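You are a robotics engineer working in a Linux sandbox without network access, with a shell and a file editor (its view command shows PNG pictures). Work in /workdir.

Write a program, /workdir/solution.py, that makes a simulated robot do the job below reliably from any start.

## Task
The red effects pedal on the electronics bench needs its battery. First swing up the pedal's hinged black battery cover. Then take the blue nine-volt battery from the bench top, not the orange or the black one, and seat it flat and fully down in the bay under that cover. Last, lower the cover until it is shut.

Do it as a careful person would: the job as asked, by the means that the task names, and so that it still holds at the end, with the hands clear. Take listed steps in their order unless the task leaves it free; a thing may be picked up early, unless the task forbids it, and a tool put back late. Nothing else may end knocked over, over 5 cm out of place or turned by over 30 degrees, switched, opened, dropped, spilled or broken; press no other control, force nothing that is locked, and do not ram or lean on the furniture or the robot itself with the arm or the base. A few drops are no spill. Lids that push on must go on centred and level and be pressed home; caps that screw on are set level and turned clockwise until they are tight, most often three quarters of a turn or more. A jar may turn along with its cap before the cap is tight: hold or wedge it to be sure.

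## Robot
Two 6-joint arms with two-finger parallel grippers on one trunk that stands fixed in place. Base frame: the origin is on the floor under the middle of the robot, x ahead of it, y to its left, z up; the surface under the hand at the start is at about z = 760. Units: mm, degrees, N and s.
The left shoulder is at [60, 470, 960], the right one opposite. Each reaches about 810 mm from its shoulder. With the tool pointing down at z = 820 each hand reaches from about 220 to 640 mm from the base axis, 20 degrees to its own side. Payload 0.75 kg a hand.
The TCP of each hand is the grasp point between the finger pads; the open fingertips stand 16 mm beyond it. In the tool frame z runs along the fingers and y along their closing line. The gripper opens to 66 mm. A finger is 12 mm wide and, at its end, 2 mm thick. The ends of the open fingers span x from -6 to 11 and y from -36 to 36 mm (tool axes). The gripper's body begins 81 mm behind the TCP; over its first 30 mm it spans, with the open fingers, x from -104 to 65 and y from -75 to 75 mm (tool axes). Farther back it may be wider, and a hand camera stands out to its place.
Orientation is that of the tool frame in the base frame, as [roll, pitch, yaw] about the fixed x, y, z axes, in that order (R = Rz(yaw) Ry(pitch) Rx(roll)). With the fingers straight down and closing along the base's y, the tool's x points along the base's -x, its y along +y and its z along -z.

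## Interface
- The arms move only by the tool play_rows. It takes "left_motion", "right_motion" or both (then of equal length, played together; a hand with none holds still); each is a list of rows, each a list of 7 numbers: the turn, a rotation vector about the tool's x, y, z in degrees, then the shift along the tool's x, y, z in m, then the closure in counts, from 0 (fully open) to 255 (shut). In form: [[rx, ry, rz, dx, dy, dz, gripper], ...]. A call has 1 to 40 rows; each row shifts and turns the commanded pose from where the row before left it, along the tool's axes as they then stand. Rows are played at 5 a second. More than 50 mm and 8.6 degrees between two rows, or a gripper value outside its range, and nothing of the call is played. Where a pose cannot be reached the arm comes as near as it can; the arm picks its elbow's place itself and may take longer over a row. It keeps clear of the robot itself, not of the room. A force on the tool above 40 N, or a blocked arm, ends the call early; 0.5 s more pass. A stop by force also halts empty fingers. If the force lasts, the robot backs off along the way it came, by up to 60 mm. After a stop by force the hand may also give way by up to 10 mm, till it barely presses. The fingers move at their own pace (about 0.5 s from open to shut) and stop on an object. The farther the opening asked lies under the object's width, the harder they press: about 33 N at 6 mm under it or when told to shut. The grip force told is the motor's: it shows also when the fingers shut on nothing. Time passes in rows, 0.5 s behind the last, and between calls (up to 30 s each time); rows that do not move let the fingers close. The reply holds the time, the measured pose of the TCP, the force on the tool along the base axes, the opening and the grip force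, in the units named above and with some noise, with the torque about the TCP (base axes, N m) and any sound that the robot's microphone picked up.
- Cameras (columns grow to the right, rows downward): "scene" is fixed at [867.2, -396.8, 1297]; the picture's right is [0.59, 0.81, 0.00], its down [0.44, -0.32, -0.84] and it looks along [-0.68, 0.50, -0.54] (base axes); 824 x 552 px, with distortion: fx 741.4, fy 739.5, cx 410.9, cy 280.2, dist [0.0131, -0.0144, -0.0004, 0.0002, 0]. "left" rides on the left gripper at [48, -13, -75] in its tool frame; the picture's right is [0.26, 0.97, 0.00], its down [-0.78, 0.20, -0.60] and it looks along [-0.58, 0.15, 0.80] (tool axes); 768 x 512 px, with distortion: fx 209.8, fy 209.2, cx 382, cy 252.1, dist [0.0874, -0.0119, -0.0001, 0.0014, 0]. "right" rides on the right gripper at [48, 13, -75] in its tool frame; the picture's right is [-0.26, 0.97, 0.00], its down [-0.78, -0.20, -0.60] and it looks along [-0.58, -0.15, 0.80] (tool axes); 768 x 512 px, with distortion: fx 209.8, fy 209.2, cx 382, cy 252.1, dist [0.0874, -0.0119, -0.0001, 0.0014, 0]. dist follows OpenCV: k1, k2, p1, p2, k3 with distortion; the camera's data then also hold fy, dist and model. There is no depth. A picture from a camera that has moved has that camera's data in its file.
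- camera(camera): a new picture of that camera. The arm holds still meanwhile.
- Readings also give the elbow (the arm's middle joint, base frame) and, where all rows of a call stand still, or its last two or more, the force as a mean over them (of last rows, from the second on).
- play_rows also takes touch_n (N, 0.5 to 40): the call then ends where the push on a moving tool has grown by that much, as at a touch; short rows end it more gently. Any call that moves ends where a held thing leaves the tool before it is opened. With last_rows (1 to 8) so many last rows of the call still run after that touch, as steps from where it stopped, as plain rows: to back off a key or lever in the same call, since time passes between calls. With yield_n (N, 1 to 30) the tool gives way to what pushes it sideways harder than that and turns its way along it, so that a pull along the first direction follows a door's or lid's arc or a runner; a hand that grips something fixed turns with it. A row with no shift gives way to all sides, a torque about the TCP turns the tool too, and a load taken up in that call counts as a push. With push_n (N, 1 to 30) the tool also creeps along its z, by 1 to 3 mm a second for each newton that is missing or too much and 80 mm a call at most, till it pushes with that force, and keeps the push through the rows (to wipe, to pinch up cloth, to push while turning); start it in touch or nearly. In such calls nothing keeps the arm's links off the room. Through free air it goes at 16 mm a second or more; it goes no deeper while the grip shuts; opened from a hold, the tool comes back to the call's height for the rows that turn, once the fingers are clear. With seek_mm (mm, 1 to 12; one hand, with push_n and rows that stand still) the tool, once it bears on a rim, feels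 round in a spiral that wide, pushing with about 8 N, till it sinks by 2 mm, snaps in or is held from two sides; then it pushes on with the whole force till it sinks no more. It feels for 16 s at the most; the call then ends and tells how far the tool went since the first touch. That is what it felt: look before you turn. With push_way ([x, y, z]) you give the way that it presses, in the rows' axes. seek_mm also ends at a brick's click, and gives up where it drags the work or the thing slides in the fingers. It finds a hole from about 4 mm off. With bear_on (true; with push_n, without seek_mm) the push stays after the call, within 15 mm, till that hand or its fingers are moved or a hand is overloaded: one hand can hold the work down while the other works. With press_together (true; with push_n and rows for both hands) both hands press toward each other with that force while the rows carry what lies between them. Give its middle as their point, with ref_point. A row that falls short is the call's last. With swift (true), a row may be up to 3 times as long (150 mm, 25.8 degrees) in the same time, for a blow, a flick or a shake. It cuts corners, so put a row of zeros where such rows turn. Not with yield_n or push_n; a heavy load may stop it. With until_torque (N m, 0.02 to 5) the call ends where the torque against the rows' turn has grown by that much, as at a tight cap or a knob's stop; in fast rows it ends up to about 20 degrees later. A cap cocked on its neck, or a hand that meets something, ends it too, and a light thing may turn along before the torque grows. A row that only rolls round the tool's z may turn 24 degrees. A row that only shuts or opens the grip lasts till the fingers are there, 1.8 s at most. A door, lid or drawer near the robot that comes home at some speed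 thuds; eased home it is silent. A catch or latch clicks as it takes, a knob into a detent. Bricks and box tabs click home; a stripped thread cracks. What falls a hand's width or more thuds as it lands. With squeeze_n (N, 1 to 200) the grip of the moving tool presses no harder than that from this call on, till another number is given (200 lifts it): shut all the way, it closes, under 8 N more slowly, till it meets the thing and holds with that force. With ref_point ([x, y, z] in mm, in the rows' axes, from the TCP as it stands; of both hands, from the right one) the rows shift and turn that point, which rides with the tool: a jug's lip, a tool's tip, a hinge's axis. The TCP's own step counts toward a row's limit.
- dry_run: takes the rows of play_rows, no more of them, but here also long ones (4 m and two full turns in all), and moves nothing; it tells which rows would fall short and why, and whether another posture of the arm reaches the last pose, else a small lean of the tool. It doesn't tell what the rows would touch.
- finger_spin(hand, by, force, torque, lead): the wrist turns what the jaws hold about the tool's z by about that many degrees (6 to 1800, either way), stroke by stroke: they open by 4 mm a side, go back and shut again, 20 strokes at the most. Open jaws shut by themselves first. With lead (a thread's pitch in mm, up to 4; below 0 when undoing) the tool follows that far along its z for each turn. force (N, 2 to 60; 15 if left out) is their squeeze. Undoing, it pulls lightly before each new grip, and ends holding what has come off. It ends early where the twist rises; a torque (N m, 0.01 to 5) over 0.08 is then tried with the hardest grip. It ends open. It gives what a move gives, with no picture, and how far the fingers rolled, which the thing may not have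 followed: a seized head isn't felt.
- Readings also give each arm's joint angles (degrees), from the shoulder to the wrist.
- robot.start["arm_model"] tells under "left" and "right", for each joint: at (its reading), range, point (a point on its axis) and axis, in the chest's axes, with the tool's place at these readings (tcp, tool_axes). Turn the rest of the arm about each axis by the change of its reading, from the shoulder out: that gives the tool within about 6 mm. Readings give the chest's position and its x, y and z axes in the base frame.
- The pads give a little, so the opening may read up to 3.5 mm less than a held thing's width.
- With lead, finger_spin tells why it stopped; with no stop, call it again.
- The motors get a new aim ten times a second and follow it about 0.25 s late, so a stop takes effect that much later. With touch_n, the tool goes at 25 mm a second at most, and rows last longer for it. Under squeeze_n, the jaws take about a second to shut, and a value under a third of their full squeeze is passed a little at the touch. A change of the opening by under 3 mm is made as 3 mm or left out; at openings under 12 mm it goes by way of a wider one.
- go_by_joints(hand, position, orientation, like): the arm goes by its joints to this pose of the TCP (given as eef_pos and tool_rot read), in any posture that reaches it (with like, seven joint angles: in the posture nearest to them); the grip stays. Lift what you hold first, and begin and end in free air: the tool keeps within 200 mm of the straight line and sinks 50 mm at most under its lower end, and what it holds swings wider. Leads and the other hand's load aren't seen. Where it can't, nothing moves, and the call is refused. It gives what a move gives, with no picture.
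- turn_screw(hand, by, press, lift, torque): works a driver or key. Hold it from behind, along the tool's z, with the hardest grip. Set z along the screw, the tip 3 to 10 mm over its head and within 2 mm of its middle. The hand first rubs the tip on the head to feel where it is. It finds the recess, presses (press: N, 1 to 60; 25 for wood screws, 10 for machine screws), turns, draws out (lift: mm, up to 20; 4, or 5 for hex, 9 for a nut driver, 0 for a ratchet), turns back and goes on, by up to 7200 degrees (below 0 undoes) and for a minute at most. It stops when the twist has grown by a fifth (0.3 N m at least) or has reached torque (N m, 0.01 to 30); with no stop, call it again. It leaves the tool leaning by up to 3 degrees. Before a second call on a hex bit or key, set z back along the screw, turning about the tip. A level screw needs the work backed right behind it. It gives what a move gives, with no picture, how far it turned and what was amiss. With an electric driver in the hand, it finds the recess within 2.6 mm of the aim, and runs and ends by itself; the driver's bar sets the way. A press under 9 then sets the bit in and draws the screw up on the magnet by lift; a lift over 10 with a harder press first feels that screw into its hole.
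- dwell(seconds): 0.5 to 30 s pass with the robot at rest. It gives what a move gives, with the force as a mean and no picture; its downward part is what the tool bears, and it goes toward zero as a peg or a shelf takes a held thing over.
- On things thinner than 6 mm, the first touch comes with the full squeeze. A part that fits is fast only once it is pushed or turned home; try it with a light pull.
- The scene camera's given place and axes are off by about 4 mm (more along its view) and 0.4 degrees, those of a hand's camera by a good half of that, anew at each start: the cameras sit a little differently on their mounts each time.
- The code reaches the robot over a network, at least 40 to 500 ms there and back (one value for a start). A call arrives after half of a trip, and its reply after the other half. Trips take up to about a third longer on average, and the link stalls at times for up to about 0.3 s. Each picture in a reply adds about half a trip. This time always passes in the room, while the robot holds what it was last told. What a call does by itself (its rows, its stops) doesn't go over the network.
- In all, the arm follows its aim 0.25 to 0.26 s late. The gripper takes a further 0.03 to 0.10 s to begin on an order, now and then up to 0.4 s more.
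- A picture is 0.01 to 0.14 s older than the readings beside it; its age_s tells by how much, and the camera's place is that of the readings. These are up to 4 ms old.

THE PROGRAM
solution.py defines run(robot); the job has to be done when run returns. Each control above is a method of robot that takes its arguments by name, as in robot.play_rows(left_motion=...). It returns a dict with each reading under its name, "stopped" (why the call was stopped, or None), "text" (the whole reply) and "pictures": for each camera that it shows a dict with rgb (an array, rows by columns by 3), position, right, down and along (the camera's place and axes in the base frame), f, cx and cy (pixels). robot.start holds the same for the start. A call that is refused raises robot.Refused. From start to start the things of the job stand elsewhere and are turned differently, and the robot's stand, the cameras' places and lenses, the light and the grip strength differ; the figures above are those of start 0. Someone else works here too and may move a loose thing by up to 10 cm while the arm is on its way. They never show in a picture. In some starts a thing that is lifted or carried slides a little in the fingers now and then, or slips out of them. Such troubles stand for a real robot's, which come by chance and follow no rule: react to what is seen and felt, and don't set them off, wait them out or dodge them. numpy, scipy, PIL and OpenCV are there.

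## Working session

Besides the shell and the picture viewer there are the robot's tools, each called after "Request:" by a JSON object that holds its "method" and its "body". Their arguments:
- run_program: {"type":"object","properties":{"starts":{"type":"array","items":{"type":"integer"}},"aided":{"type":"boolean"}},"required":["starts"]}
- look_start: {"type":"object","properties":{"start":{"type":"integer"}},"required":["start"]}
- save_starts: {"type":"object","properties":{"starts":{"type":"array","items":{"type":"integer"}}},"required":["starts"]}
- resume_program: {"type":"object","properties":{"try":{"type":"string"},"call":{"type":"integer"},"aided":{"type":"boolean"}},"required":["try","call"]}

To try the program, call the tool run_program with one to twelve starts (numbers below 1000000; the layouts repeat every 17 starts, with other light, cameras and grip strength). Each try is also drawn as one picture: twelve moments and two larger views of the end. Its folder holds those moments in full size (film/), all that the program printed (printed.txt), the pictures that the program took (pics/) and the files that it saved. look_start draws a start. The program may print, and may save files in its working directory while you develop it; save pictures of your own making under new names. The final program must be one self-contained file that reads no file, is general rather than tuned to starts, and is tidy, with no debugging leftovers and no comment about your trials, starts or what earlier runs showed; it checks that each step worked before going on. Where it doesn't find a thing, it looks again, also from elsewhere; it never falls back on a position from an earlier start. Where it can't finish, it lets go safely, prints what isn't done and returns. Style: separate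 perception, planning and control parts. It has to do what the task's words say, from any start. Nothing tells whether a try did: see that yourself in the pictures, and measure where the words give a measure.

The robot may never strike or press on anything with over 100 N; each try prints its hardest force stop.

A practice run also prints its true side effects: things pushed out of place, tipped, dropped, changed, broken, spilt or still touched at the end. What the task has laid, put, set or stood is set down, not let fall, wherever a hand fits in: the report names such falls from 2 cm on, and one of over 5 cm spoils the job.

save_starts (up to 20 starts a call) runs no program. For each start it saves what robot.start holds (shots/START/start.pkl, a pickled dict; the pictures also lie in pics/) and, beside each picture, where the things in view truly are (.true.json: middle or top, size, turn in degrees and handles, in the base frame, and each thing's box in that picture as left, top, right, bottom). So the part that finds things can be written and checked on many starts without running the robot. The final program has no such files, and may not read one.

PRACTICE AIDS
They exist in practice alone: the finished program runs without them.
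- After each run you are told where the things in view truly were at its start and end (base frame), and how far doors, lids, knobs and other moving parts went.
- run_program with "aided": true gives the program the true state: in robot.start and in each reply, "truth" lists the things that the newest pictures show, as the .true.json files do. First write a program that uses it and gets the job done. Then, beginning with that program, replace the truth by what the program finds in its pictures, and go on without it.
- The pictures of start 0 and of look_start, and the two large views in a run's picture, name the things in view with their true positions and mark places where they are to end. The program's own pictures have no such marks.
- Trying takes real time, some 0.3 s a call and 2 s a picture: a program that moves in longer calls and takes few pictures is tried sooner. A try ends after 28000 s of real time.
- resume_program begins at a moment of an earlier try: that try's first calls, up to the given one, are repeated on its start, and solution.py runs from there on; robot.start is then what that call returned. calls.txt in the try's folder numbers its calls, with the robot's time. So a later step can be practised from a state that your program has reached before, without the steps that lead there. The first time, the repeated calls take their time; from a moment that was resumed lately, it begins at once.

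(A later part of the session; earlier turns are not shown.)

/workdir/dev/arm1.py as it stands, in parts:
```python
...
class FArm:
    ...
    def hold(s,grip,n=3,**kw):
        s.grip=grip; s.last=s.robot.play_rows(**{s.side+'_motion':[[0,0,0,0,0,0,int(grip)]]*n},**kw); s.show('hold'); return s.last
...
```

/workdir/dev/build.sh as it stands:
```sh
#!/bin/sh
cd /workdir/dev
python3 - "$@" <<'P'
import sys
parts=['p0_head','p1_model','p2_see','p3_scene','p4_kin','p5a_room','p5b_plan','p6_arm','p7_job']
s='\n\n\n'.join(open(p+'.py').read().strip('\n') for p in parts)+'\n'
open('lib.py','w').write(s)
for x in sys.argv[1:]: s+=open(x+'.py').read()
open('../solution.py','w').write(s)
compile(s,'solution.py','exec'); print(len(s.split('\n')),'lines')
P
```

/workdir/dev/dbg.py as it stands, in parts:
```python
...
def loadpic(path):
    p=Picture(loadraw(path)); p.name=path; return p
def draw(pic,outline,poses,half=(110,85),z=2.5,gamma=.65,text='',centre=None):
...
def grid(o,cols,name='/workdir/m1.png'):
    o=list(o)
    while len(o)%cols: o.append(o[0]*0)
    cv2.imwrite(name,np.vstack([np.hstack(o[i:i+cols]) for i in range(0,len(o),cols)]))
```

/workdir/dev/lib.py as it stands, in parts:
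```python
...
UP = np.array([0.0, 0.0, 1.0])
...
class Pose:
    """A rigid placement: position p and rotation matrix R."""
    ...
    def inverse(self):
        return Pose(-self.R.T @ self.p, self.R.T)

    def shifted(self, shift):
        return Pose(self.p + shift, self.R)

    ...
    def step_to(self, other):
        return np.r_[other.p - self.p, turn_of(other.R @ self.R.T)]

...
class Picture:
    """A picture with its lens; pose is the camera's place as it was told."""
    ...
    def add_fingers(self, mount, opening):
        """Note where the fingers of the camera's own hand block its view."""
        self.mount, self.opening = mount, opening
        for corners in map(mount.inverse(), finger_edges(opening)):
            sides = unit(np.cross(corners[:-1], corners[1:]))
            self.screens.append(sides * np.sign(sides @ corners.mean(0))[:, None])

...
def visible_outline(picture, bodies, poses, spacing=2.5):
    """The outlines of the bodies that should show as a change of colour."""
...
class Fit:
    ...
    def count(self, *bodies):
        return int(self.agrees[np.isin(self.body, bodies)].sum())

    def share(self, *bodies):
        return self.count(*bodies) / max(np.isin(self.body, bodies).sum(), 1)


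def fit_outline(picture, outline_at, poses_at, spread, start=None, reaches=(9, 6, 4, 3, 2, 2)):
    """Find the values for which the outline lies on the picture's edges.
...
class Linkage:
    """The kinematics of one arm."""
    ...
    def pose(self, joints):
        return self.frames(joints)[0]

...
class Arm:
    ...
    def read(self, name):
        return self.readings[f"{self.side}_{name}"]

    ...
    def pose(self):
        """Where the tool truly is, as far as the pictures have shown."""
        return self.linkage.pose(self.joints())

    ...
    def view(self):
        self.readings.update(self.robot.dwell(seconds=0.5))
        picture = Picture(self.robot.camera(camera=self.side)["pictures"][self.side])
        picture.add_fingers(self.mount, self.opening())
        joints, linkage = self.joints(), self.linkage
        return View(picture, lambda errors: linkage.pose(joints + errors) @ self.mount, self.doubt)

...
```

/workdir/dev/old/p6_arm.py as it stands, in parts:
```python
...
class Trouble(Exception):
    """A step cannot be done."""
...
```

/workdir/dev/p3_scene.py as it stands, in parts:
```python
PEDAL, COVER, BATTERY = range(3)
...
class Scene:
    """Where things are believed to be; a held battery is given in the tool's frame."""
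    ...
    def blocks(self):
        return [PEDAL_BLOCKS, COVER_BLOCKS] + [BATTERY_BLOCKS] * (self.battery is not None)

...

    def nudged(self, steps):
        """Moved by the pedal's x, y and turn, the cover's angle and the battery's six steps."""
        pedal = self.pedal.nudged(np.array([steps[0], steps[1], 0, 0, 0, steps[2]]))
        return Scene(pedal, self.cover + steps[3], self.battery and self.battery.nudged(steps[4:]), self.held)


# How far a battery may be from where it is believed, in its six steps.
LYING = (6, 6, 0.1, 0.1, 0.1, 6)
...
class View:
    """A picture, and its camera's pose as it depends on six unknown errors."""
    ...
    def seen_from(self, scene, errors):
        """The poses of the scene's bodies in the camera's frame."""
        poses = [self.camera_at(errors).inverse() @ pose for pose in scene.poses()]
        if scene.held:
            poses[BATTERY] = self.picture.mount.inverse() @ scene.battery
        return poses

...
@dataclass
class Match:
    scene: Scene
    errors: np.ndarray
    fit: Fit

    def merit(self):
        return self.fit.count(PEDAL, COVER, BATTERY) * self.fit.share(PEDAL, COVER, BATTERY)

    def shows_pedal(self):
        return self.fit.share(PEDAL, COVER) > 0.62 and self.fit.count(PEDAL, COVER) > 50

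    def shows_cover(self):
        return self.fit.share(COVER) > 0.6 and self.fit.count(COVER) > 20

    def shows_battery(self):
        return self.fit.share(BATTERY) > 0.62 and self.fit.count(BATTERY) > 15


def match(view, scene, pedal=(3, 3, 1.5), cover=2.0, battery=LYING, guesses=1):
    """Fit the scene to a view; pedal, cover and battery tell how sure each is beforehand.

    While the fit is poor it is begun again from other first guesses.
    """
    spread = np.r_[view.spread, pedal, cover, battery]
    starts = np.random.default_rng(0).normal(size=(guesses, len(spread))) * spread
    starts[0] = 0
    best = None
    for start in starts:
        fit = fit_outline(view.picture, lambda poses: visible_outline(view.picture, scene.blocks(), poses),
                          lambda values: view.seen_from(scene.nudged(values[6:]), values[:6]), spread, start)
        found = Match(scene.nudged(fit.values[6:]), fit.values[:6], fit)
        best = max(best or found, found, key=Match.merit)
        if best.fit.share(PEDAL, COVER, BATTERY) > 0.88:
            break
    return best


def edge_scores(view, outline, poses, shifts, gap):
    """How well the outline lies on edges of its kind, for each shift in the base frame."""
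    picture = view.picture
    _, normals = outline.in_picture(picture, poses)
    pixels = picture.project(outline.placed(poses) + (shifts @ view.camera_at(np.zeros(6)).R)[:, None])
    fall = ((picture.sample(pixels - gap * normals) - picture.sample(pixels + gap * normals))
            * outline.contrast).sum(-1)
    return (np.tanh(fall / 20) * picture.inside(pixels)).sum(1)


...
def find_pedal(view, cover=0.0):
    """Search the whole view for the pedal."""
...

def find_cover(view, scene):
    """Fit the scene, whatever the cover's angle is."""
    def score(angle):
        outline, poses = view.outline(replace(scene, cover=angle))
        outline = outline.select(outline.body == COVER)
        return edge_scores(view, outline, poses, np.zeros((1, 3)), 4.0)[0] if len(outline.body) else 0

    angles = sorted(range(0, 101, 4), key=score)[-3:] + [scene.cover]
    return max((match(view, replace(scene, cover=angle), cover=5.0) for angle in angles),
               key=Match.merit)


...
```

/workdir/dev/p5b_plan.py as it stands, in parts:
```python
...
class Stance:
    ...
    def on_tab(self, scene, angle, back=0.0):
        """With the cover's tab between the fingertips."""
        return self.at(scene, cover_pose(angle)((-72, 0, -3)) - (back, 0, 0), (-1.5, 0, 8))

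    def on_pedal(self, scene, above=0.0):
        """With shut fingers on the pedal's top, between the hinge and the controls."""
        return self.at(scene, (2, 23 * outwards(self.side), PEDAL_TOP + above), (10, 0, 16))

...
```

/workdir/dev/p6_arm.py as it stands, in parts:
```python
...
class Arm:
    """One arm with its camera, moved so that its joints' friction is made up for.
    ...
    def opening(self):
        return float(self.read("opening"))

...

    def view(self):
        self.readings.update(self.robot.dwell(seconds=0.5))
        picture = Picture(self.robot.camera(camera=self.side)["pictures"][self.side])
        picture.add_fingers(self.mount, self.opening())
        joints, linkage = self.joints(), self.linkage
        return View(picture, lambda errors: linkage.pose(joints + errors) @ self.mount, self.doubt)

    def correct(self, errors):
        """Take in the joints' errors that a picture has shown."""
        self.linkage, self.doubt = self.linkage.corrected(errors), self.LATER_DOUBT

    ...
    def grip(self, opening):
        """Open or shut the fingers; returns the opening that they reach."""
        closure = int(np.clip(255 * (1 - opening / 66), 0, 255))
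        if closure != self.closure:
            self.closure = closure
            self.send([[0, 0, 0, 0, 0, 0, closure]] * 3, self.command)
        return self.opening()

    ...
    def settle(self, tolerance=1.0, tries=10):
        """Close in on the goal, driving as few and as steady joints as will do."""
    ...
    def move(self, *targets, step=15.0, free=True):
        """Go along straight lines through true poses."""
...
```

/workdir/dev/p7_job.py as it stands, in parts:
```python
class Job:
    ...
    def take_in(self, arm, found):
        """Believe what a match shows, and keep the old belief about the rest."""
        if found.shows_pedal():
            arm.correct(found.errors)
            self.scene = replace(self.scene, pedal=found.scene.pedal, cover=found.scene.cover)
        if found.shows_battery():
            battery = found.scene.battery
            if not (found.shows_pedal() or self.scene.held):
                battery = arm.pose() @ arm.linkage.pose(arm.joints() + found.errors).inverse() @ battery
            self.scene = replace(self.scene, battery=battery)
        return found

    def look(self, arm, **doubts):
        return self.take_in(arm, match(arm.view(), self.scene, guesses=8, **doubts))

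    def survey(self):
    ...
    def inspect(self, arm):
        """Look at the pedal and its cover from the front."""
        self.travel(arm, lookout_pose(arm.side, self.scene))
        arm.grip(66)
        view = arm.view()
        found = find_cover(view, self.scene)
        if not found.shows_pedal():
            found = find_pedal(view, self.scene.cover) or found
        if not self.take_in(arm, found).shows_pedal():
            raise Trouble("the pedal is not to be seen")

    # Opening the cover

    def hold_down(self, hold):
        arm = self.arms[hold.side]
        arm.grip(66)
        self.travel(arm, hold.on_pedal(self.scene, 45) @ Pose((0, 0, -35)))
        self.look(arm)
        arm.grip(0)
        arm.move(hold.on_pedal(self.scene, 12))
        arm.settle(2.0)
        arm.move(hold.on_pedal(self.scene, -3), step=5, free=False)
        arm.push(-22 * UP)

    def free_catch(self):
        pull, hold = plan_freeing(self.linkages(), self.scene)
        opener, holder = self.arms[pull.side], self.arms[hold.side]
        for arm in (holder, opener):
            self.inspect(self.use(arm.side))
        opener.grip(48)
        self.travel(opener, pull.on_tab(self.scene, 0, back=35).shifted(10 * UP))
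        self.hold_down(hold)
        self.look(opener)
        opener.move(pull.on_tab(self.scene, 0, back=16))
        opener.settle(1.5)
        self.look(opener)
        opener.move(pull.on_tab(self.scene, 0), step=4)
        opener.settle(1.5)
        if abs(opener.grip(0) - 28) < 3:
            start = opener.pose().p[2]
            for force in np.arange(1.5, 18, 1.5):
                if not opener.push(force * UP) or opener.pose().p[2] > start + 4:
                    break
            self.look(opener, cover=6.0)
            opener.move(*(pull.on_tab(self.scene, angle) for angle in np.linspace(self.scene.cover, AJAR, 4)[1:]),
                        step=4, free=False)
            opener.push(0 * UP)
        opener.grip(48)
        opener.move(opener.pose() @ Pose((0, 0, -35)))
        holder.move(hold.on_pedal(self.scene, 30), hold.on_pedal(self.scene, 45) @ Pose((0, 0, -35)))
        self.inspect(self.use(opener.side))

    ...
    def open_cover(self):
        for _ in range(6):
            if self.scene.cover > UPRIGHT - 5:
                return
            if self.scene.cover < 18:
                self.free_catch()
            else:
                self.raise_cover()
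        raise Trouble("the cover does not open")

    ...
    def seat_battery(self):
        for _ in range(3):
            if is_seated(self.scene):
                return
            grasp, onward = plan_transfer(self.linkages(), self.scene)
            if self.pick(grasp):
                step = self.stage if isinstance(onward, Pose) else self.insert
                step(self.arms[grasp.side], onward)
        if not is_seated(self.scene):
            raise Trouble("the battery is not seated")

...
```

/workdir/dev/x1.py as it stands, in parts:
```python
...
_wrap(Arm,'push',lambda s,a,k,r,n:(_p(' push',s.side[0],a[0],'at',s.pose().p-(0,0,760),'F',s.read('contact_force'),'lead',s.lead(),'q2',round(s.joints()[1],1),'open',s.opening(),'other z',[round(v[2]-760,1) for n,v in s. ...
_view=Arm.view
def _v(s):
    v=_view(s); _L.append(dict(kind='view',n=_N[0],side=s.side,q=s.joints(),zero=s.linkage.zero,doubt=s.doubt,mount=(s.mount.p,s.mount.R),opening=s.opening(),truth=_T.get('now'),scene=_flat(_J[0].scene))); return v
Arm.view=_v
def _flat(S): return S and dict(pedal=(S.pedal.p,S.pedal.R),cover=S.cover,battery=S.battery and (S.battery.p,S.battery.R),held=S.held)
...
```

View /workdir/runs/011_start13/film.png

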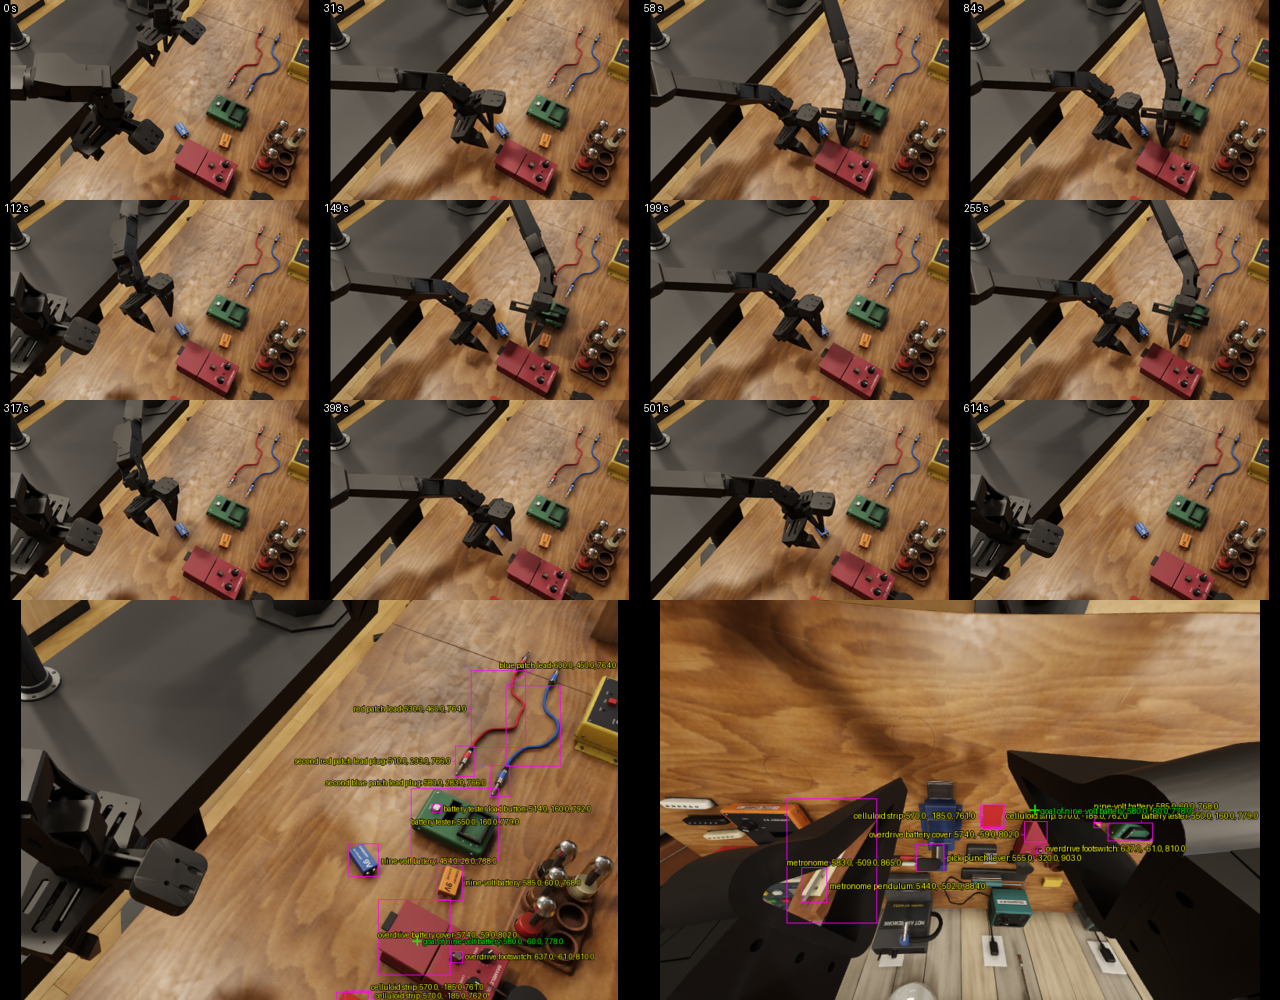

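```bash
cd /workdir/dev; python3 - <<'E'
s=open('p3_scene.py').read()
a=s.index('def match('); b=s.index('def edge_scores')
s=s[:a]+'''def match(view, scene, pedal=(3, 3, 1.5), cover=2.0, battery=LYING, guesses=1, first=0.0):
    """Fit the scene to a view; pedal, cover and battery tell how sure each is beforehand.

    While the fit is poor it is begun again from other first guesses.
    """
    spread = np.r_[view.spread, pedal, cover, battery]
    starts = np.random.default_rng(0).normal(size=(guesses, len(spread))) * spread
    starts[0] = first
    best = None
    for start in starts:
        fit = fit_outline(view.picture, lambda poses: visible_outline(view.picture, scene.blocks(), poses),
                          lambda values: view.seen_from(scene.nudged(values[6:]), values[:6]), spread, start)
        found = Match(scene.nudged(fit.values[6:]), fit.values[:6], fit, np.linalg.norm((fit.values / spread)[:9]))
        best = max(best or found, found, key=Match.merit)
        if best.fit.share(PEDAL, COVER, BATTERY) > 0.88:
            break
    return best


'''+s[b:]
s=s.replace('''class Match:
    scene: Scene
    errors: np.ndarray
    fit: Fit
''','''class Match:
    """A fitted scene; surprise tells how far the camera and the pedal are from what was expected."""

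    scene: Scene
    errors: np.ndarray
    fit: Fit
    surprise: float
''')
s=s.replace('''def find_cover(''','''def refind_pedal(view, scene):
    """Search for the pedal; it has moved only if the camera's errors do not explain where it shows."""
    moved = find_pedal(view, scene.cover)
    if moved is None:
        return None
    first = np.r_[moved.errors, scene.pedal.step_to(moved.scene.pedal)[[0, 1, 5]], np.zeros(7)]
    unmoved = match(view, replace(scene, cover=moved.scene.cover), first=first)
    return unmoved if unmoved.shows_pedal() and unmoved.surprise < 5 else moved


def find_cover(''')
open('p3_scene.py','w').write(s)
E
./build.sh; cat > rep.py <<'E'
exec(open('/workdir/dev/lib.py').read()); exec(open('/workdir/dev/dbg.py').read())
import time
np.set_printoptions(precision=1)
def unflat(d): return d and Scene(Pose(*d['pedal']),d['cover'],d['battery'] and Pose(*d['battery']),d['held'])
def rundir(run): return glob.glob(f'/workdir/runs/{run}*')[0]
def views(run):
    D=rundir(run); L=pickle.load(open(D+'/log.pkl','rb')); out={}
    for e in L['log']:
        if e['kind']!='view': continue
        K=Linkage(L['start'],e['side']); K.zero=e['zero']; m=Pose(*e['mount'])
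        f=f"{D}/pics/{e['n']:03d}_{e['side']}"
        if not os.path.exists(f+'.png'): continue
        def mk(K=K,m=m,e=e,f=f):
            p=loadpic(f); p.add_fingers(m,e['opening']); return View(p,lambda er:K.pose(e['q']+er)@m,e['doubt']),unflat(e['scene']),e
        out[e['n']]=mk
    return out
def desc(f): return 'None' if f is None else 'ped %.2f/%d cov %.2f/%d bat %.2f/%d'%(f.fit.share(0),f.fit.count(0),f.fit.share(1),f.fit.count(1),f.fit.share(2),f.fit.count(2))+f' err {f.errors} P {f.scene.pedal.p[:2]} {f.scene.pedal.yaw:.1f} cover {f.scene.cover:.1f} sur {f.surprise:.1f}'
def show(v,f,text='',half=(150,110),z=2,centre=None):
    poses=v.seen_from(f.scene,f.errors); return draw(v.picture,visible_outline(v.picture,f.scene.blocks(),poses),poses,half=half,z=z,text=text,centre=centre)
E
cat > t4.py <<'E'
exec(open('rep.py').read())
V=views('011'); o=[]
for n in (4,8,20,23,31):
    v,S,e=V[n](); t=time.time(); a=match(v,S,guesses=8); t1=time.time(); b=refind_pedal(v,S); print(n,desc(a),round(t1-t,1),'\n   ',desc(b),round(time.time()-t1,1)); o.append(show(v,b or a,str(n)))
v,S,e=V[13](); b=refind_pedal(v,S); print(desc(b)); o.append(show(v,b or match(v,S),'13'))
grid(o,2)
E
python3 t4.py
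```

```text
1413 linesTraceback (most recent call last):
  File "/workdir/dev/t4.py", line 4, in <module>
    v,S,e=V[n](); t=time.time(); a=match(v,S,guesses=8); t1=time.time(); b=refind_pedal(v,S); print(n,desc(a),round(t1-t,1),'\n   ',desc(b),round(time.time()-t1,1)); o.append(show(v,b or a,str(n)))
          ~^^^
KeyError: 4
```

View /workdir/m1.png

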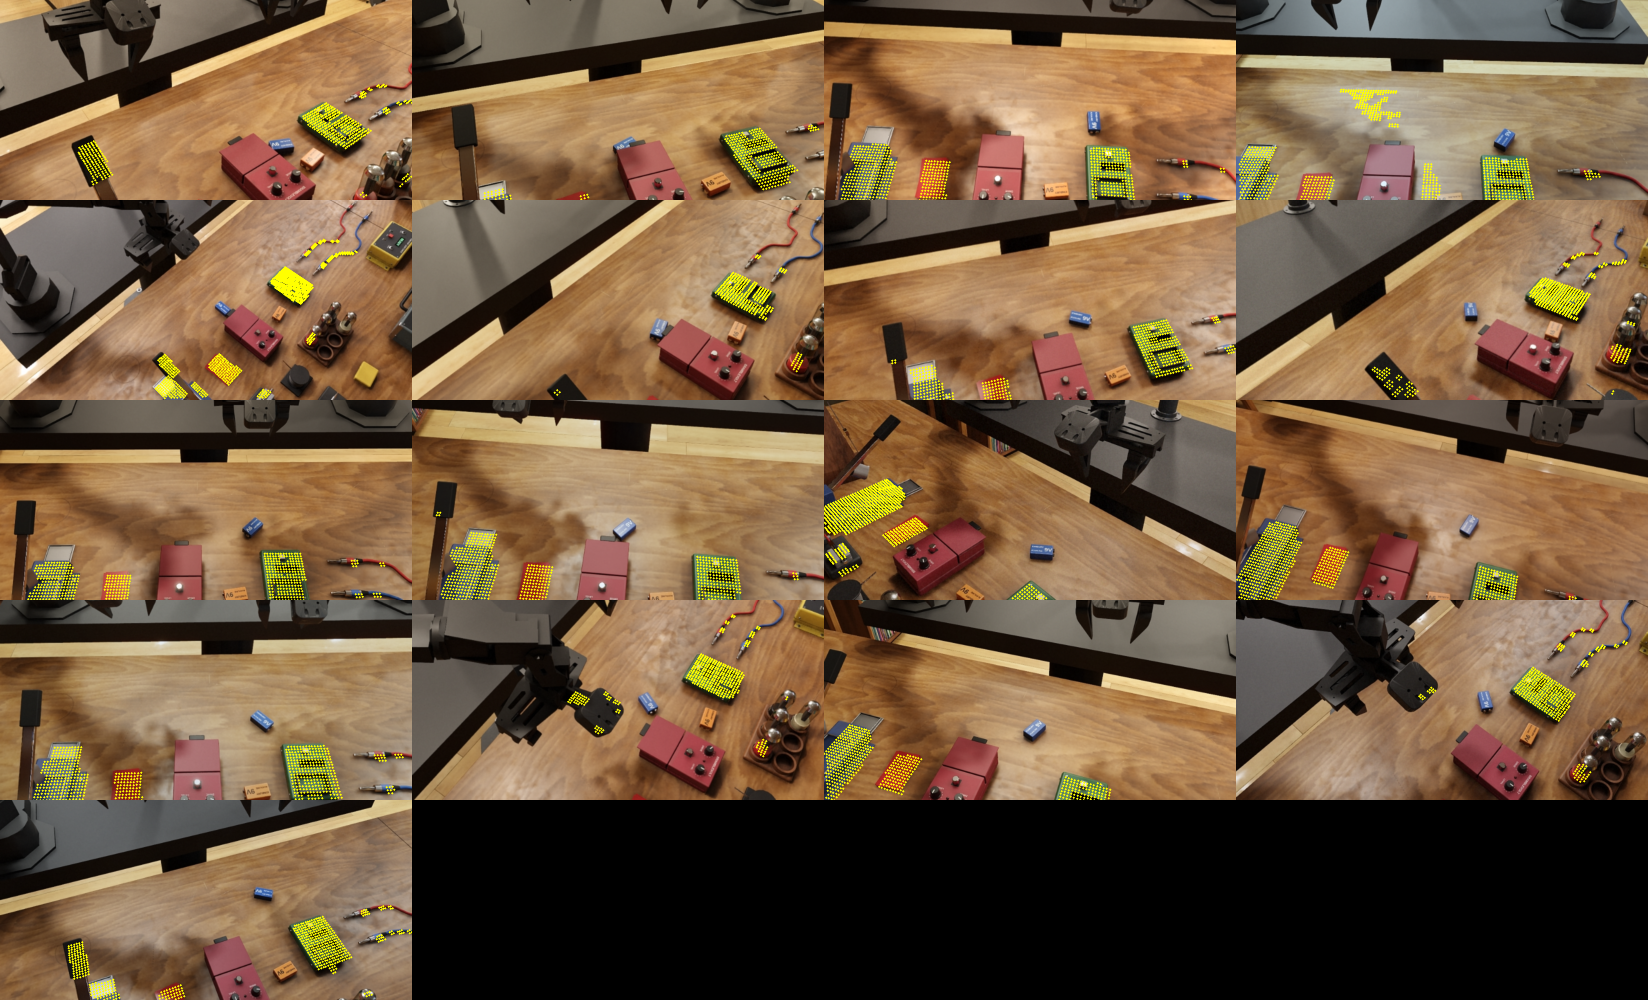

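```bash
cd /workdir/runs/011_start13; ls pics | grep png | head -20 | tr '\n' ' '; head -14 calls.txt
```

```text
000_left.png 000_right.png 000_scene.png 005_left.png 011_right.png 018_left.png 027_right.png 031_right.png 041_right.png 055_right.png 062_left.png 067_right.png 074_left.png 082_right.png 087_right.png 100_right.png 112_right.png 118_left.png 123_right.png 129_left.png 1 7.9 s play_rows
2 10.9 s play_rows
3 12.4 s dwell
4 12.9 s camera
5 20.3 s play_rows
6 24.1 s play_rows
7 25.6 s dwell
8 26.0 s camera
9 31.1 s play_rows
10 34.3 s play_rows
11 39.9 s play_rows
12 41.4 s dwell
13 41.8 s camera
14 45.5 s play_rows
```

```bash
cd /workdir/dev; python3 - <<'E'
s=open('rep.py').read()
s=s.replace('''out={}
''','''out={}
    F=iter(sorted((f[:-4] for f in glob.glob(D+'/pics/*.png') if 'scene' not in f and '/000_' not in f),key=lambda f:int(os.path.basename(f).split('_')[0])))
''').replace('''f=f"{D}/pics/{e['n']:03d}_{e['side']}"''','''f=next(F,'none')''')
open('rep.py','w').write(s)
E
rm -f ../m1.png; python3 t4.py
```

```text
4 ped 0.98/128 cov 1.00/92 bat 0.47/30 err [ 1.9 -0.1 -0.4 -1.1 -1.1  0.2] P [566.  -56.1] -0.1 cover 0.3 sur 2.2 1.4 
    ped 0.98/128 cov 1.00/92 bat 0.38/24 err [ 1.6 -0.1 -0.3 -1.1 -1.5 -0.3] P [568.6 -56.3] -0.4 cover 0.2 sur 2.1 1.8
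8 ped 0.95/139 cov 0.97/88 bat 0.34/13 err [-2.3  0.8 -0.9  1.4  2.9 -2.6] P [571.6 -49.9] -0.2 cover -0.7 sur 3.3 1.5 
    ped 0.93/137 cov 0.97/88 bat 0.16/6 err [-2.3  0.7 -0.8  1.3  2.8 -2.8] P [571.7 -50. ] -0.0 cover -0.7 sur 3.2 1.6
20 ped 0.71/92 cov 0.90/38 bat 0.17/11 err [ 0.1 -0.4 -0.3 -0.7  0.4  0.2] P [551.8 -26.3] 4.9 cover 0.2 sur 2.2 1.2 
    None 0.0
23 ped 0.69/92 cov 0.90/38 bat 0.16/10 err [ 0.   0.1  0.1 -0.  -0.2  0.2] P [551.9 -26.8] 4.4 cover 0.3 sur 0.6 1.3 
    None 0.0
31 ped 0.34/45 cov 0.50/16 bat 0.03/2 err [ 0.1  0.3  0.3  0.2 -0.   0.1] P [552.7 -25.4] 4.4 cover 4.8 sur 1.5 1.4 
    None 0.0
ped 0.97/108 cov 0.71/59 bat 0.00/0 err [ 0.  -0.  -0.1  0.  -0.1 -0. ] P [572.1 -55. ] -0.3 cover 0.4 sur 1.4
```

View /workdir/m1.png

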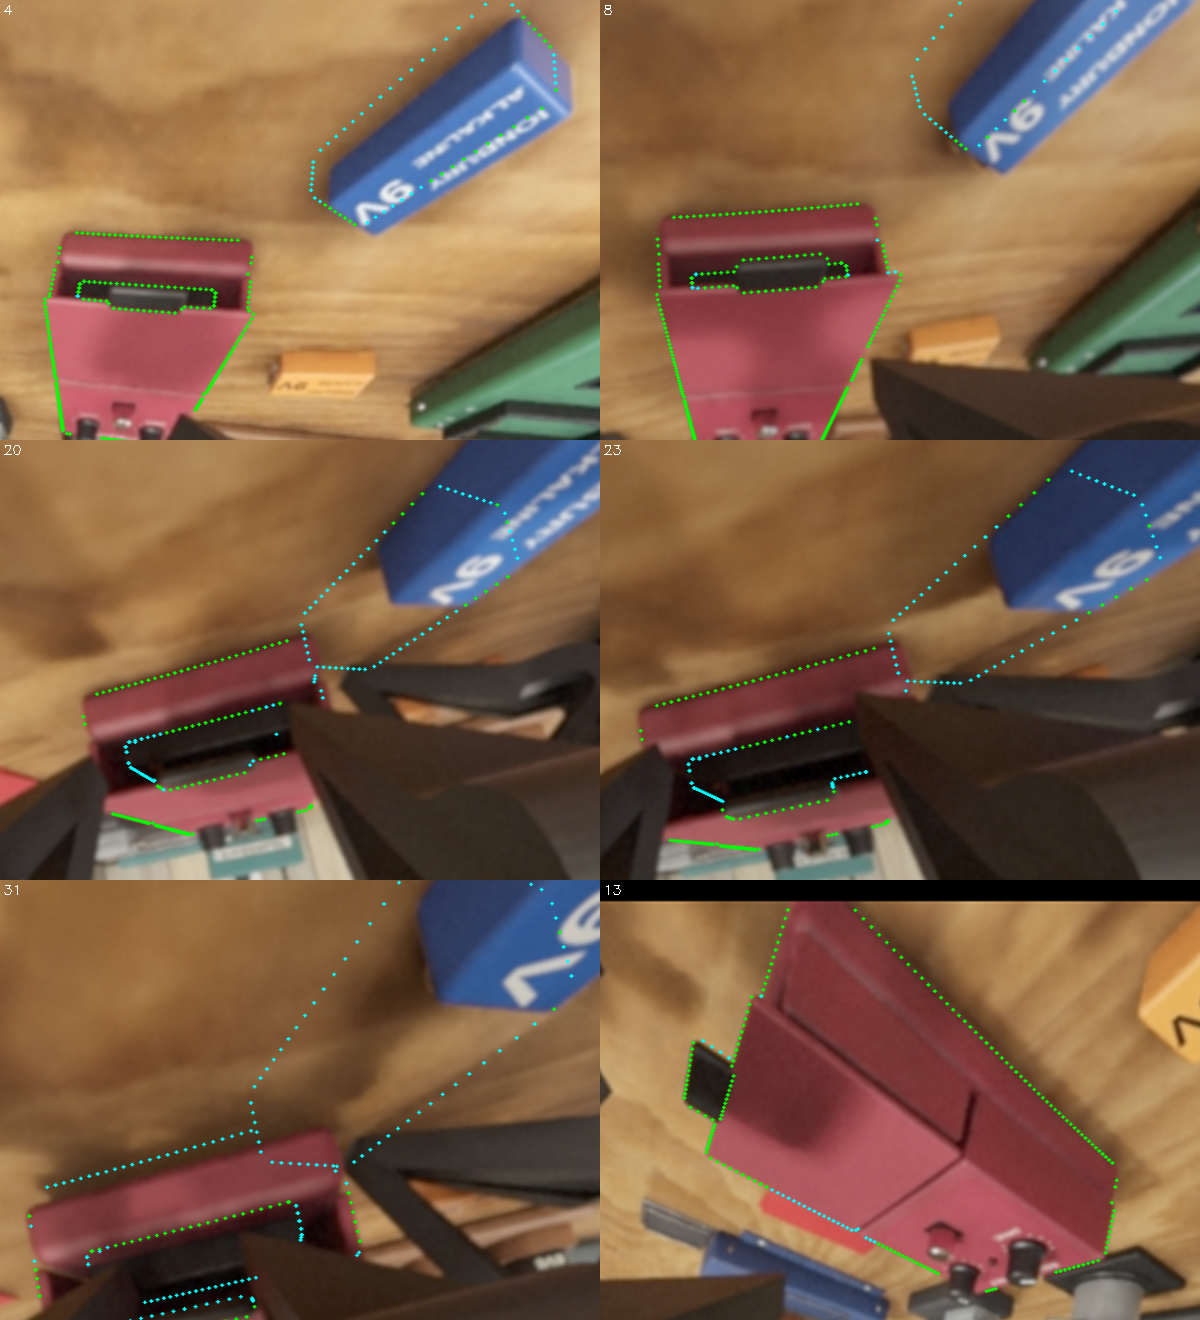

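```bash
cd /workdir/dev; python3 - <<'E'
s=open('p3_scene.py').read()
a=s.index('    def nudged(self, steps):'); b=s.index('# How far a battery')
s=s[:a]+'''    def moved_to(self, pedal):
        """With the pedal elsewhere, and a lying battery in the same place relative to it."""
        if self.battery is None or self.held:
            return replace(self, pedal=pedal)
        return replace(self, pedal=pedal, battery=pedal @ self.pedal.inverse() @ self.battery)

    def nudged(self, steps):
        """Moved by the pedal's x, y and turn, the cover's angle and the battery's six steps."""
        moved = self.moved_to(self.pedal.nudged(np.array([steps[0], steps[1], 0, 0, 0, steps[2]])))
        return replace(moved, cover=self.cover + steps[3], battery=moved.battery and moved.battery.nudged(steps[4:]))


'''+s[b:]
s=s.replace('''        return self.fit.share(PEDAL, COVER) > 0.62 and self.fit.count(PEDAL, COVER) > 50''','''        return max(self.fit.share(PEDAL), self.fit.share(PEDAL, COVER)) > 0.62 and self.fit.count(PEDAL, COVER) > 50''')
s=s.replace('''    return unmoved if unmoved.shows_pedal() and unmoved.surprise < 5 else moved
''','''    return unmoved if unmoved.shows_pedal() and unmoved.surprise < 5 else moved


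def locate(view, scene, **doubts):
    """Fit the scene to a view, and search for the pedal if it does not show where it should."""
    found = match(view, scene, guesses=5, **doubts)
    if found.fit.share(PEDAL) < 0.75:
        return max(found, refind_pedal(view, scene) or found, key=Match.merit)
    return found
''')
open('p3_scene.py','w').write(s)

s=open('p6_arm.py').read()
a=s.index('    def view(self):'); b=s.index('    def correct(')
s=s[:a]+'''    def picture(self):
        self.readings.update(self.robot.dwell(seconds=0.5))
        picture = Picture(self.robot.camera(camera=self.side)["pictures"][self.side])
        picture.add_fingers(self.mount, self.opening())
        return picture

    def view(self, picture):
        """The view of a picture that was taken where the arm now is."""
        joints, linkage = self.joints(), self.linkage
        return View(picture, lambda errors: linkage.pose(joints + errors) @ self.mount, self.doubt)

'''+s[b:]
open('p6_arm.py','w').write(s)

s=open('x1.py').read().replace('_view=Arm.view','_view=Arm.picture').replace('Arm.view=_v','Arm.picture=_v')
open('x1.py','w').write(s)

s=open('p7_job.py').read()
s=s.replace('''            self.scene = replace(self.scene, pedal=found.scene.pedal, cover=found.scene.cover)
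''','''            self.scene = self.scene.moved_to(found.scene.pedal)
            if found.shows_cover():
                self.scene = replace(self.scene, cover=found.scene.cover)
''')
s=s.replace('''        return self.take_in(arm, match(arm.view(), self.scene, guesses=8, **doubts))
''','''        picture = arm.picture()
        found = self.take_in(arm, locate(arm.view(picture), self.scene, **doubts))
        if found.shows_pedal() and found.fit.share(COVER) < 0.75:
            found = self.take_in(arm, find_cover(arm.view(picture), self.scene))
        return found

    def sight_pedal(self, arm, **doubts):
        if not self.look(arm, **doubts).shows_pedal():
            raise Trouble("the pedal is not to be seen")
''')
a=s.index('        view = arm.view()\n        found = find_cover'); b=s.index('    # Opening the cover')
s=s[:a]+'        self.sight_pedal(arm)\n\n'+s[b:]
s=s.replace('''@ Pose((0, 0, -35)))
        self.look(arm)
        arm.grip(0)
        arm.move(hold.on_pedal(self.scene, 12))''','''@ Pose((0, 0, -35)))
        self.sight_pedal(arm)
        arm.grip(0)
        arm.move(hold.on_pedal(self.scene, 12))''')
s=s.replace('''back=35).shifted(10 * UP))
        self.hold_down(hold)
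        self.look(opener)
        opener.move(pull.on_tab(self.scene, 0, back=16))
        opener.settle(1.5)
        self.look(opener)
''','''back=35).shifted(28 * UP))
        self.hold_down(hold)
        self.sight_pedal(opener)
        opener.move(pull.on_tab(self.scene, 0, back=16))
        opener.settle(1.5)
''')
s=s.replace("for _ in range(6):\n            if self.scene.cover > UP","for _ in range(3):\n            if self.scene.cover > UP")
open('p7_job.py','w').write(s)
E
./build.sh x1
```

```text
1498 lines
```

Request:
{"method": "run_program", "body": {"starts": [13], "aided": true}}

```text
start 13: the program ran to its end; ended at 144 s after 56 calls; force stops 1, the hardest at 45 N; side effects: none; picture: runs/012_start13/film.png
truly, at the start (base frame, mm): overdrive battery cover middle [521.0, -50.0, 802.0], turned to -0.0 degrees (shut 0.0, open 100.0); nine-volt battery middle [454.0, 26.0, 768.0], turned -29.0 degrees; overdrive battery bay top [527.0, -50.0, 778.0], turned -90.0 degrees; pick punch lever middle [555.0, -320.0, 903.0], turned to -0.0 degrees (shut 0.0, open 50.0); battery tester load button middle [514.0, 160.0, 792.0], slid to -0.0 (shut 0.0, open 3.0); celluloid strip middle [570.0, -185.0, 762.0], turned -84.0 degrees; celluloid strip middle [570.0, -185.0, 761.0], turned -90.0 degrees; battery tester middle [550.0, 160.0, 779.0], turned -90.0 degrees; overdrive footswitch middle [584.0, -50.0, 810.0], slid to -0.0 (shut 0.0, open 3.0); overdrive level knob middle [616.0, -72.0, 813.0], turned to 135.0 degrees (shut 0.0, open 270.0); overdrive pedal middle [570.0, -50.0, 782.0], turned -90.0 degrees; nine-volt battery middle [585.0, 60.0, 768.0], turned -82.0 degrees; overdrive drive knob middle [616.0,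 -28.0, 813.0], turned to 67.5 degrees (shut 0.0, open 270.0); second red patch lead plug middle [510.0, 293.0, 766.0], turned -179.0 degrees; metronome pendulum middle [544.0, -502.0, 884.0], turned to 0.0 degrees (shut -30.0, open 30.0); metronome tempo weight middle [541.0, -501.0, 873.0], slid to -0.0 (shut 0.0, open 80.0)
truly, at the end (base frame, mm): overdrive battery cover middle [519.0, -56.0, 802.0], turned to -0.0 degrees (shut 0.0, open 100.0); nine-volt battery middle [454.0, 26.0, 768.0], turned -29.0 degrees; overdrive battery bay top [525.0, -56.0, 778.0], turned -88.0 degrees; pick punch lever middle [555.0, -320.0, 903.0], turned to -0.0 degrees (shut 0.0, open 50.0); second red patch lead plug middle [510.0, 293.0, 766.0], turned -179.0 degrees; battery tester load button middle [514.0, 160.0, 792.0], slid to -0.0 (shut 0.0, open 3.0); metronome pendulum middle [544.0, -502.0, 884.0], turned to 0.0 degrees (shut -30.0, open 30.0); metronome tempo weight middle [541.0, -501.0, 873.0], slid to -0.0 (shut 0.0, open 80.0); celluloid strip middle [570.0, -185.0, 762.0], turned -84.0 degrees; celluloid strip middle [570.0, -185.0, 761.0], turned -90.0 degrees; metronome catch middle [529.0, -461.0, 780.0], turned to -0.0 degrees (shut 0.0, open 48.0); battery tester middle [550.0, 160.0, 779.0], turned -90.0 degrees; second blue patch lead plug middle [580.0, 283.0, 766.0], turned -179.0 degrees; overdrive footswitch middle [582.0, -54.0, 810.0], slid to -0.0 (shut 0.0, open 3.0); metronome middle [583.0, -509.0, 865.0], turned -100.0 degrees; red patch lead middle [530.0, 460.0, 764.0]
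truly, parts that move: overdrive battery cover turns from 0 (shut) to 100 (open) degrees: -0 at the start, -0 to -0 on the way, -0 at the end; pick punch lever turns from 0 (shut) to 50 (open) degrees: -0 at the start, -0 to -0 on the way, -0 at the end; battery tester load button slides from 0 (shut) to 3 (open) mm: -0 at the start, -0 to -0 on the way, -0 at the end; overdrive footswitch slides from 0 (shut) to 3 (open) mm: -0 at the start, -0 to -0 on the way, -0 at the end; overdrive level knob turns from 0 (shut) to 270 (open) degrees: 135 at the start, 135 to 135 on the way, 135 at the end; overdrive drive knob turns from 0 (shut) to 270 (open) degrees: 67.5 at the start, 67.5 to 67.5 on the way, 67.5 at the end; metronome pendulum turns from -30 (shut) to 30 (open) degrees: 0 at the start, 0 to 0 on the way, 0 at the end; metronome tempo weight slides from 0 (shut) to 80 (open) mm: -0 at the start, -0 to -0 on the way, -0 at the end
Not done: the pedal is not to be seen.
```

```bash
cd /workdir/runs/012_start13; cut -c1-250 trace.txt | head -130
```

```text
[0] == free_catch t 0.0
[1]  go r 6 at [ 298.  -271.1  243.3] miss [ 2.   1.1 -3.3 -0.5  0.8 -0.2] 
[2]  go l 9 at [433.1 -59.3 126.8] miss [-1.1  0.5 -1.8 -0.   0.1 -0.1] 
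[4]  LOOK l ped 0.97/127 cov 1.00/92 bat 0.30/18 err [ 1.6 -0.1 -0.5 -0.8 -1.4 -0.4] P [568.  -56.7] -0.3 cover 0.4 B [-116.7   76.9    8.5] -31 0 || P [570.0, -50.0] 0.0 0 cover -0.0 B [-116.   76.    8.] -29 0
[5]  go l 15 at [298.  271.2 242.9] miss [ 2.  -1.2 -2.9  0.8  0.3 -0.2] 
[6]  go r 13 at [434.4 -57.1 123. ] miss [-1.4  1.1  2.   0.4 -0.2  0.3] 
[8]  LOOK r ped 0.97/144 cov 0.99/80 bat 1.00/53 err [-2.1 -0.2  0.1  2.1  3.8 -2.7] P [565.7 -56.4] -0.7 cover -0.1 B [-116.1   77.3    8.5] -30 0 || P [570.0, -50.0] 0.0 0 cover -0.0 B [-116.   76.    8.] -29 0
[9]  grip r 48 47.9
[10]  go r 9 at [441.6 -55.7  70.7] miss [-1.7  0.9  1.9  0.4  0.   0.1] 
[10] == hold_down Stance(side='left', tilt=50, heading=-70) t 31.5
[11]  go l 21 at [555.7  -2.7 124.9] miss [ 1.5  0.1  4.5 -0.3 -0.7 -0. ] 
[13]  LOOK l ped 0.93/79 cov 0.60/47 bat 0.00/0 err [-0.2 -0.   0.1 -0.5  0.1 -0.2] P [566.7 -59.7] -1.2 cover 0.5 B [-116.1   77.3    8.5] -30 0 || P [570.0, -50.0] 0.0 0 cover -0.0 B [-116.   76.    8.] -29 0
[13]  LOOK l ped 0.93/79 cov 0.60/47 bat 0.00/0 err [-0.  -0.  -0.  -0.1  0.   0. ] P [566.7 -59.7] -1.3 cover 0.5 B [-116.1   77.3    8.5] -30 0 || P [570.0, -50.0] 0.0 0 cover -0.0 B [-116.   76.    8.] -29 0
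[14]  grip l 0 0.0
[15]  go l 5 at [565.9 -31.2  70.1] miss [ 1.4 -0.   3.9 -0.5 -0.3 -0. ] 
[16]  settle l 1 True [-0.4  1.1 -0.7  1.2  0.2  0.6]
[17]  go l 4 at [568.5 -33.3  64.1] miss [-1.2  2.1 -5.1  0.6  0.  -0. ] touch
[18]  push l [ -0.  -0. -22.] at [565.9 -33.6  64.4] F [14.3, -8.9, 36.6] lead [-0.   6.3  3.1 -2.4  1.1 -0.3] q2 63.4 open 0.0 other z [70.8]
[20]  LOOK r ped 0.71/111 cov 0.93/39 bat 1.00/47 err [-0.  -0.2 -0.1 -0.2  0.4  0.1] P [567.9 -58.4] -0.9 cover 0.0 B [-116.5   77.4    8.5] -30 0 || P [570.0, -50.0] 0.0 0 cover -0.0 B [-116.   76.    8.] -29 0
[21]  go r 3 at [462.  -55.9  44.9] miss [-0.8 -0.9 -0.3 -0.   0.4 -0.2] 
[21]  settle r 0 True [-0.8 -0.9 -0.3 -0.   0.4 -0.2]
[22]  go r 4 at [476.7 -57.4  42.8] miss [ 0.5  0.4  1.8  0.2 -0.3 -0.1] 
[23]  settle r 1 True [-0.3 -1.   0.1 -0.2  0.5  0.1]
[24]   !! play_rows stopped in row 1 (left hand): the force on the tool passed its limit at 45 N (the readings are from after the stop); the commanded pose is now the measured one ['stops so far: 1, the hardest at 45 N', 'stopped in row 1 (left hand)
[24]  grip r 0 28.3
[25]   !! play_rows None ['stops so far: 1, the hardest at 45 N']
[25]  push r [0.  0.  1.5] at [477.5 -56.6  45.3] F [2.9, 7.2, -7.3] lead [ 0.1 -1.3 -0.1 -0.4 -0.1  0.3] q2 46.7 open 28.3 other z [60.9]
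[26]   !! play_rows None ['stops so far: 1, the hardest at 45 N']
[26]  push r [0. 0. 3.] at [477.7 -56.4  45.9] F [5.6, 11.2, -10.7] lead [ 0.  -2.  -0.6 -0.4  0.  -0. ] q2 46.7 open 28.3 other z [61.2]
[27]   !! play_rows None ['stops so far: 1, the hardest at 45 N']
[27]  push r [0.  0.  4.5] at [478.5 -56.   47.8] F [-1.3, -1.2, -12.9] lead [ 0.1 -2.6 -0.7 -0.9  0.1  0.4] q2 46.5 open 28.3 other z [61.8]
[28]   !! play_rows None ['stops so far: 1, the hardest at 45 N']
[28]  push r [0. 0. 6.] at [479.4 -55.5  50. ] F [-0.9, 0.4, -16.9] lead [ 0.1 -3.1 -0.8 -1.   0.   0.3] q2 46.4 open 28.3 other z [62.9]
[29]   !! dwell None ['stops so far: 1, the hardest at 45 N']
[30]  LOOK r ped 0.39/56 cov 0.62/20 bat 1.00/31 err [-0.   0.1  0.1  0.3 -0.2  0.2] P [567.9 -58.4] -0.9 cover 4.8 B [-117.2   76.5   10.4] -29 0 || P [572.0, -48.0] -1.0 2 cover 0.0 B [-119.3   71.9    8. ] -28 0
[31]   !! play_rows None ['stops so far: 1, the hardest at 45 N']
[31]  go r 10 at [476.2 -58.7  58.1] miss [ 9.1  1.6 22.9  1.5 -2.2 -0.3] touch
[32]   !! play_rows None ['stops so far: 1, the hardest at 45 N']
[32]  push r [0. 0. 0.] at [475.5 -58.2  57.1] F [2.6, 2.5, -5.2] lead [ 0.  -0.6  0.1 -0.1  0.2 -0.4] q2 45.0 open 28.3 other z [66.0]
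[33]   !! play_rows None ['stops so far: 1, the hardest at 45 N']
[33]  grip r 48 48.2
[34]   !! play_rows None ['stops so far: 1, the hardest at 45 N']
[34]  go r 3 at [451.3 -57.9  83.9] miss [-0.5  0.3 -1.7 -0.3 -0.  -0.1] 
[35]   !! play_rows None ['stops so far: 1, the hardest at 45 N']
[35]  go l 6 at [567.1  -4.6 226.4] miss [ -7.5  -0.  -96.9   7.7   6.4  -1.8] 
[36]   !! play_rows None ['stops so far: 1, the hardest at 45 N']
[36]  go l 22 at [290.5 271.3 277.7] miss [  9.5  -1.3 -37.7   8.5   8.2  -1.8] 
[37]   !! play_rows None ['stops so far: 1, the hardest at 45 N']
[37]  go r 6 at [430.2 -56.4 126.2] miss [ 2.7 -0.  -1.2 -0.1  0.3 -0. ] 
[38]   !! play_rows None ['stops so far: 1, the hardest at 45 N']
[38]  grip r 66 66.1
[39]   !! dwell None ['stops so far: 1, the hardest at 45 N']
[40]  LOOK r ped 0.97/150 cov 1.00/92 bat 1.00/64 err [-0.   0.2 -0.   0.3 -0.3  0.1] P [565.3 -61. ] 0.4 cover 0.0 B [-113.5   84.5   10.4] -31 0 || P [568.0, -55.0] 2.0 0 cover -0.0 B [-111.1   84.9    8. ] -31 0
[40] == free_catch t 94.3
[41]   !! play_rows None ['stops so far: 1, the hardest at 45 N']
[41]  go r 13 at [ 297.2 -269.9  245.4] miss [ 2.8 -0.1 -5.4 -1.3  0.2 -0.5] 
[42]   !! play_rows None ['stops so far: 1, the hardest at 45 N']
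[42]  go l 17 at [442.9 -69.8 219.9] miss [-12.6   7.8 -94.9   7.    7.6  -1.9] 
[43]   !! play_rows None ['stops so far: 1, the hardest at 45 N']
[43]  grip l 66 65.8
[44]   !! dwell None ['stops so far: 1, the hardest at 45 N']
[45]  LOOK l ped 0.99/90 cov 1.00/78 bat 0.00/0 err [ 0.1  0.   0.   0.3 -0.1  0. ] P [566.5 -60.6] 1.0 cover 0.4 B [-113.5   84.5   10.4] -31 0 || P [568.0, -55.0] 2.0 0 cover -0.0 B [-111.1   84.9    8. ] -31 0
[46]   !! play_rows None ['stops so far: 1, the hardest at 45 N']
[46]  go l 16 at [292.1 270.6 273.1] miss [  7.9  -0.6 -33.1   8.2   7.1  -1.3] 
[47]   !! play_rows None ['stops so far: 1, the hardest at 45 N']
[47]  go r 13 at [430.7 -61.9 124.7] miss [ 0.9 -1.   0.3  0.3 -0.2 -0.1] 
[48]   !! dwell None ['stops so far: 1, the hardest at 45 N']
[49]  LOOK r ped 0.97/153 cov 1.00/92 bat 1.00/64 err [-0.   0.  -0.   0.1  0.  -0.1] P [565.2 -61.2] 0.5 cover 0.1 B [-113.2   84.7   10.3] -32 0 || P [568.0, -55.0] 2.0 0 cover -0.0 B [-111.1   84.9    8. ] -31 0
[50]   !! play_rows None ['stops so far: 1, the hardest at 45 N']
[50]  grip r 48 47.9
[51]   !! play_rows None ['stops so far: 1, the hardest at 45 N']
[51]  go r 9 at [439.5 -61.3  72.6] miss [ 0.  -0.9 -0.  -0.3  0.1 -0.1] 
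[51] == hold_down Stance(side='left', tilt=50, heading=-70) t 124.6
[52]   !! play_rows None ['stops so far: 1, the hardest at 45 N']
[52]  go l 21 at [564.4  -9.3 217.9] miss [ -8.7   1.7 -88.5   6.6   6.8  -1. ] 
[53]   !! dwell None ['stops so far: 1, the hardest at 45 N']
[54]  LOOK l ped 1.00/24 cov 0.00/0 bat 0.00/0 err [-0.1  0.1  0.1 -0.3 -0.2 -0.2] P [565.2 -61.2] 0.5 cover 0.1 B [-113.2   84.7   10.3] -32 0 || P [568.0, -55.0] 2.0 0 cover -0.0 B [-111.1   84.9    8. ] -31 0
[55]   !! play_rows None ['stops so far: 1, the hardest at 45 N']
[55]  go l 21 at [294.8 271.3 273. ] miss [  5.2  -1.3 -33.    6.7   7.   -1.3] 
[56]   !! play_rows None ['stops so far: 1, the hardest at 45 N']
[56]  go r 21 at [ 300.  -269.7  243.8] miss [-0.  -0.3 -3.8 -0.8  0.3 -0.1] 
```

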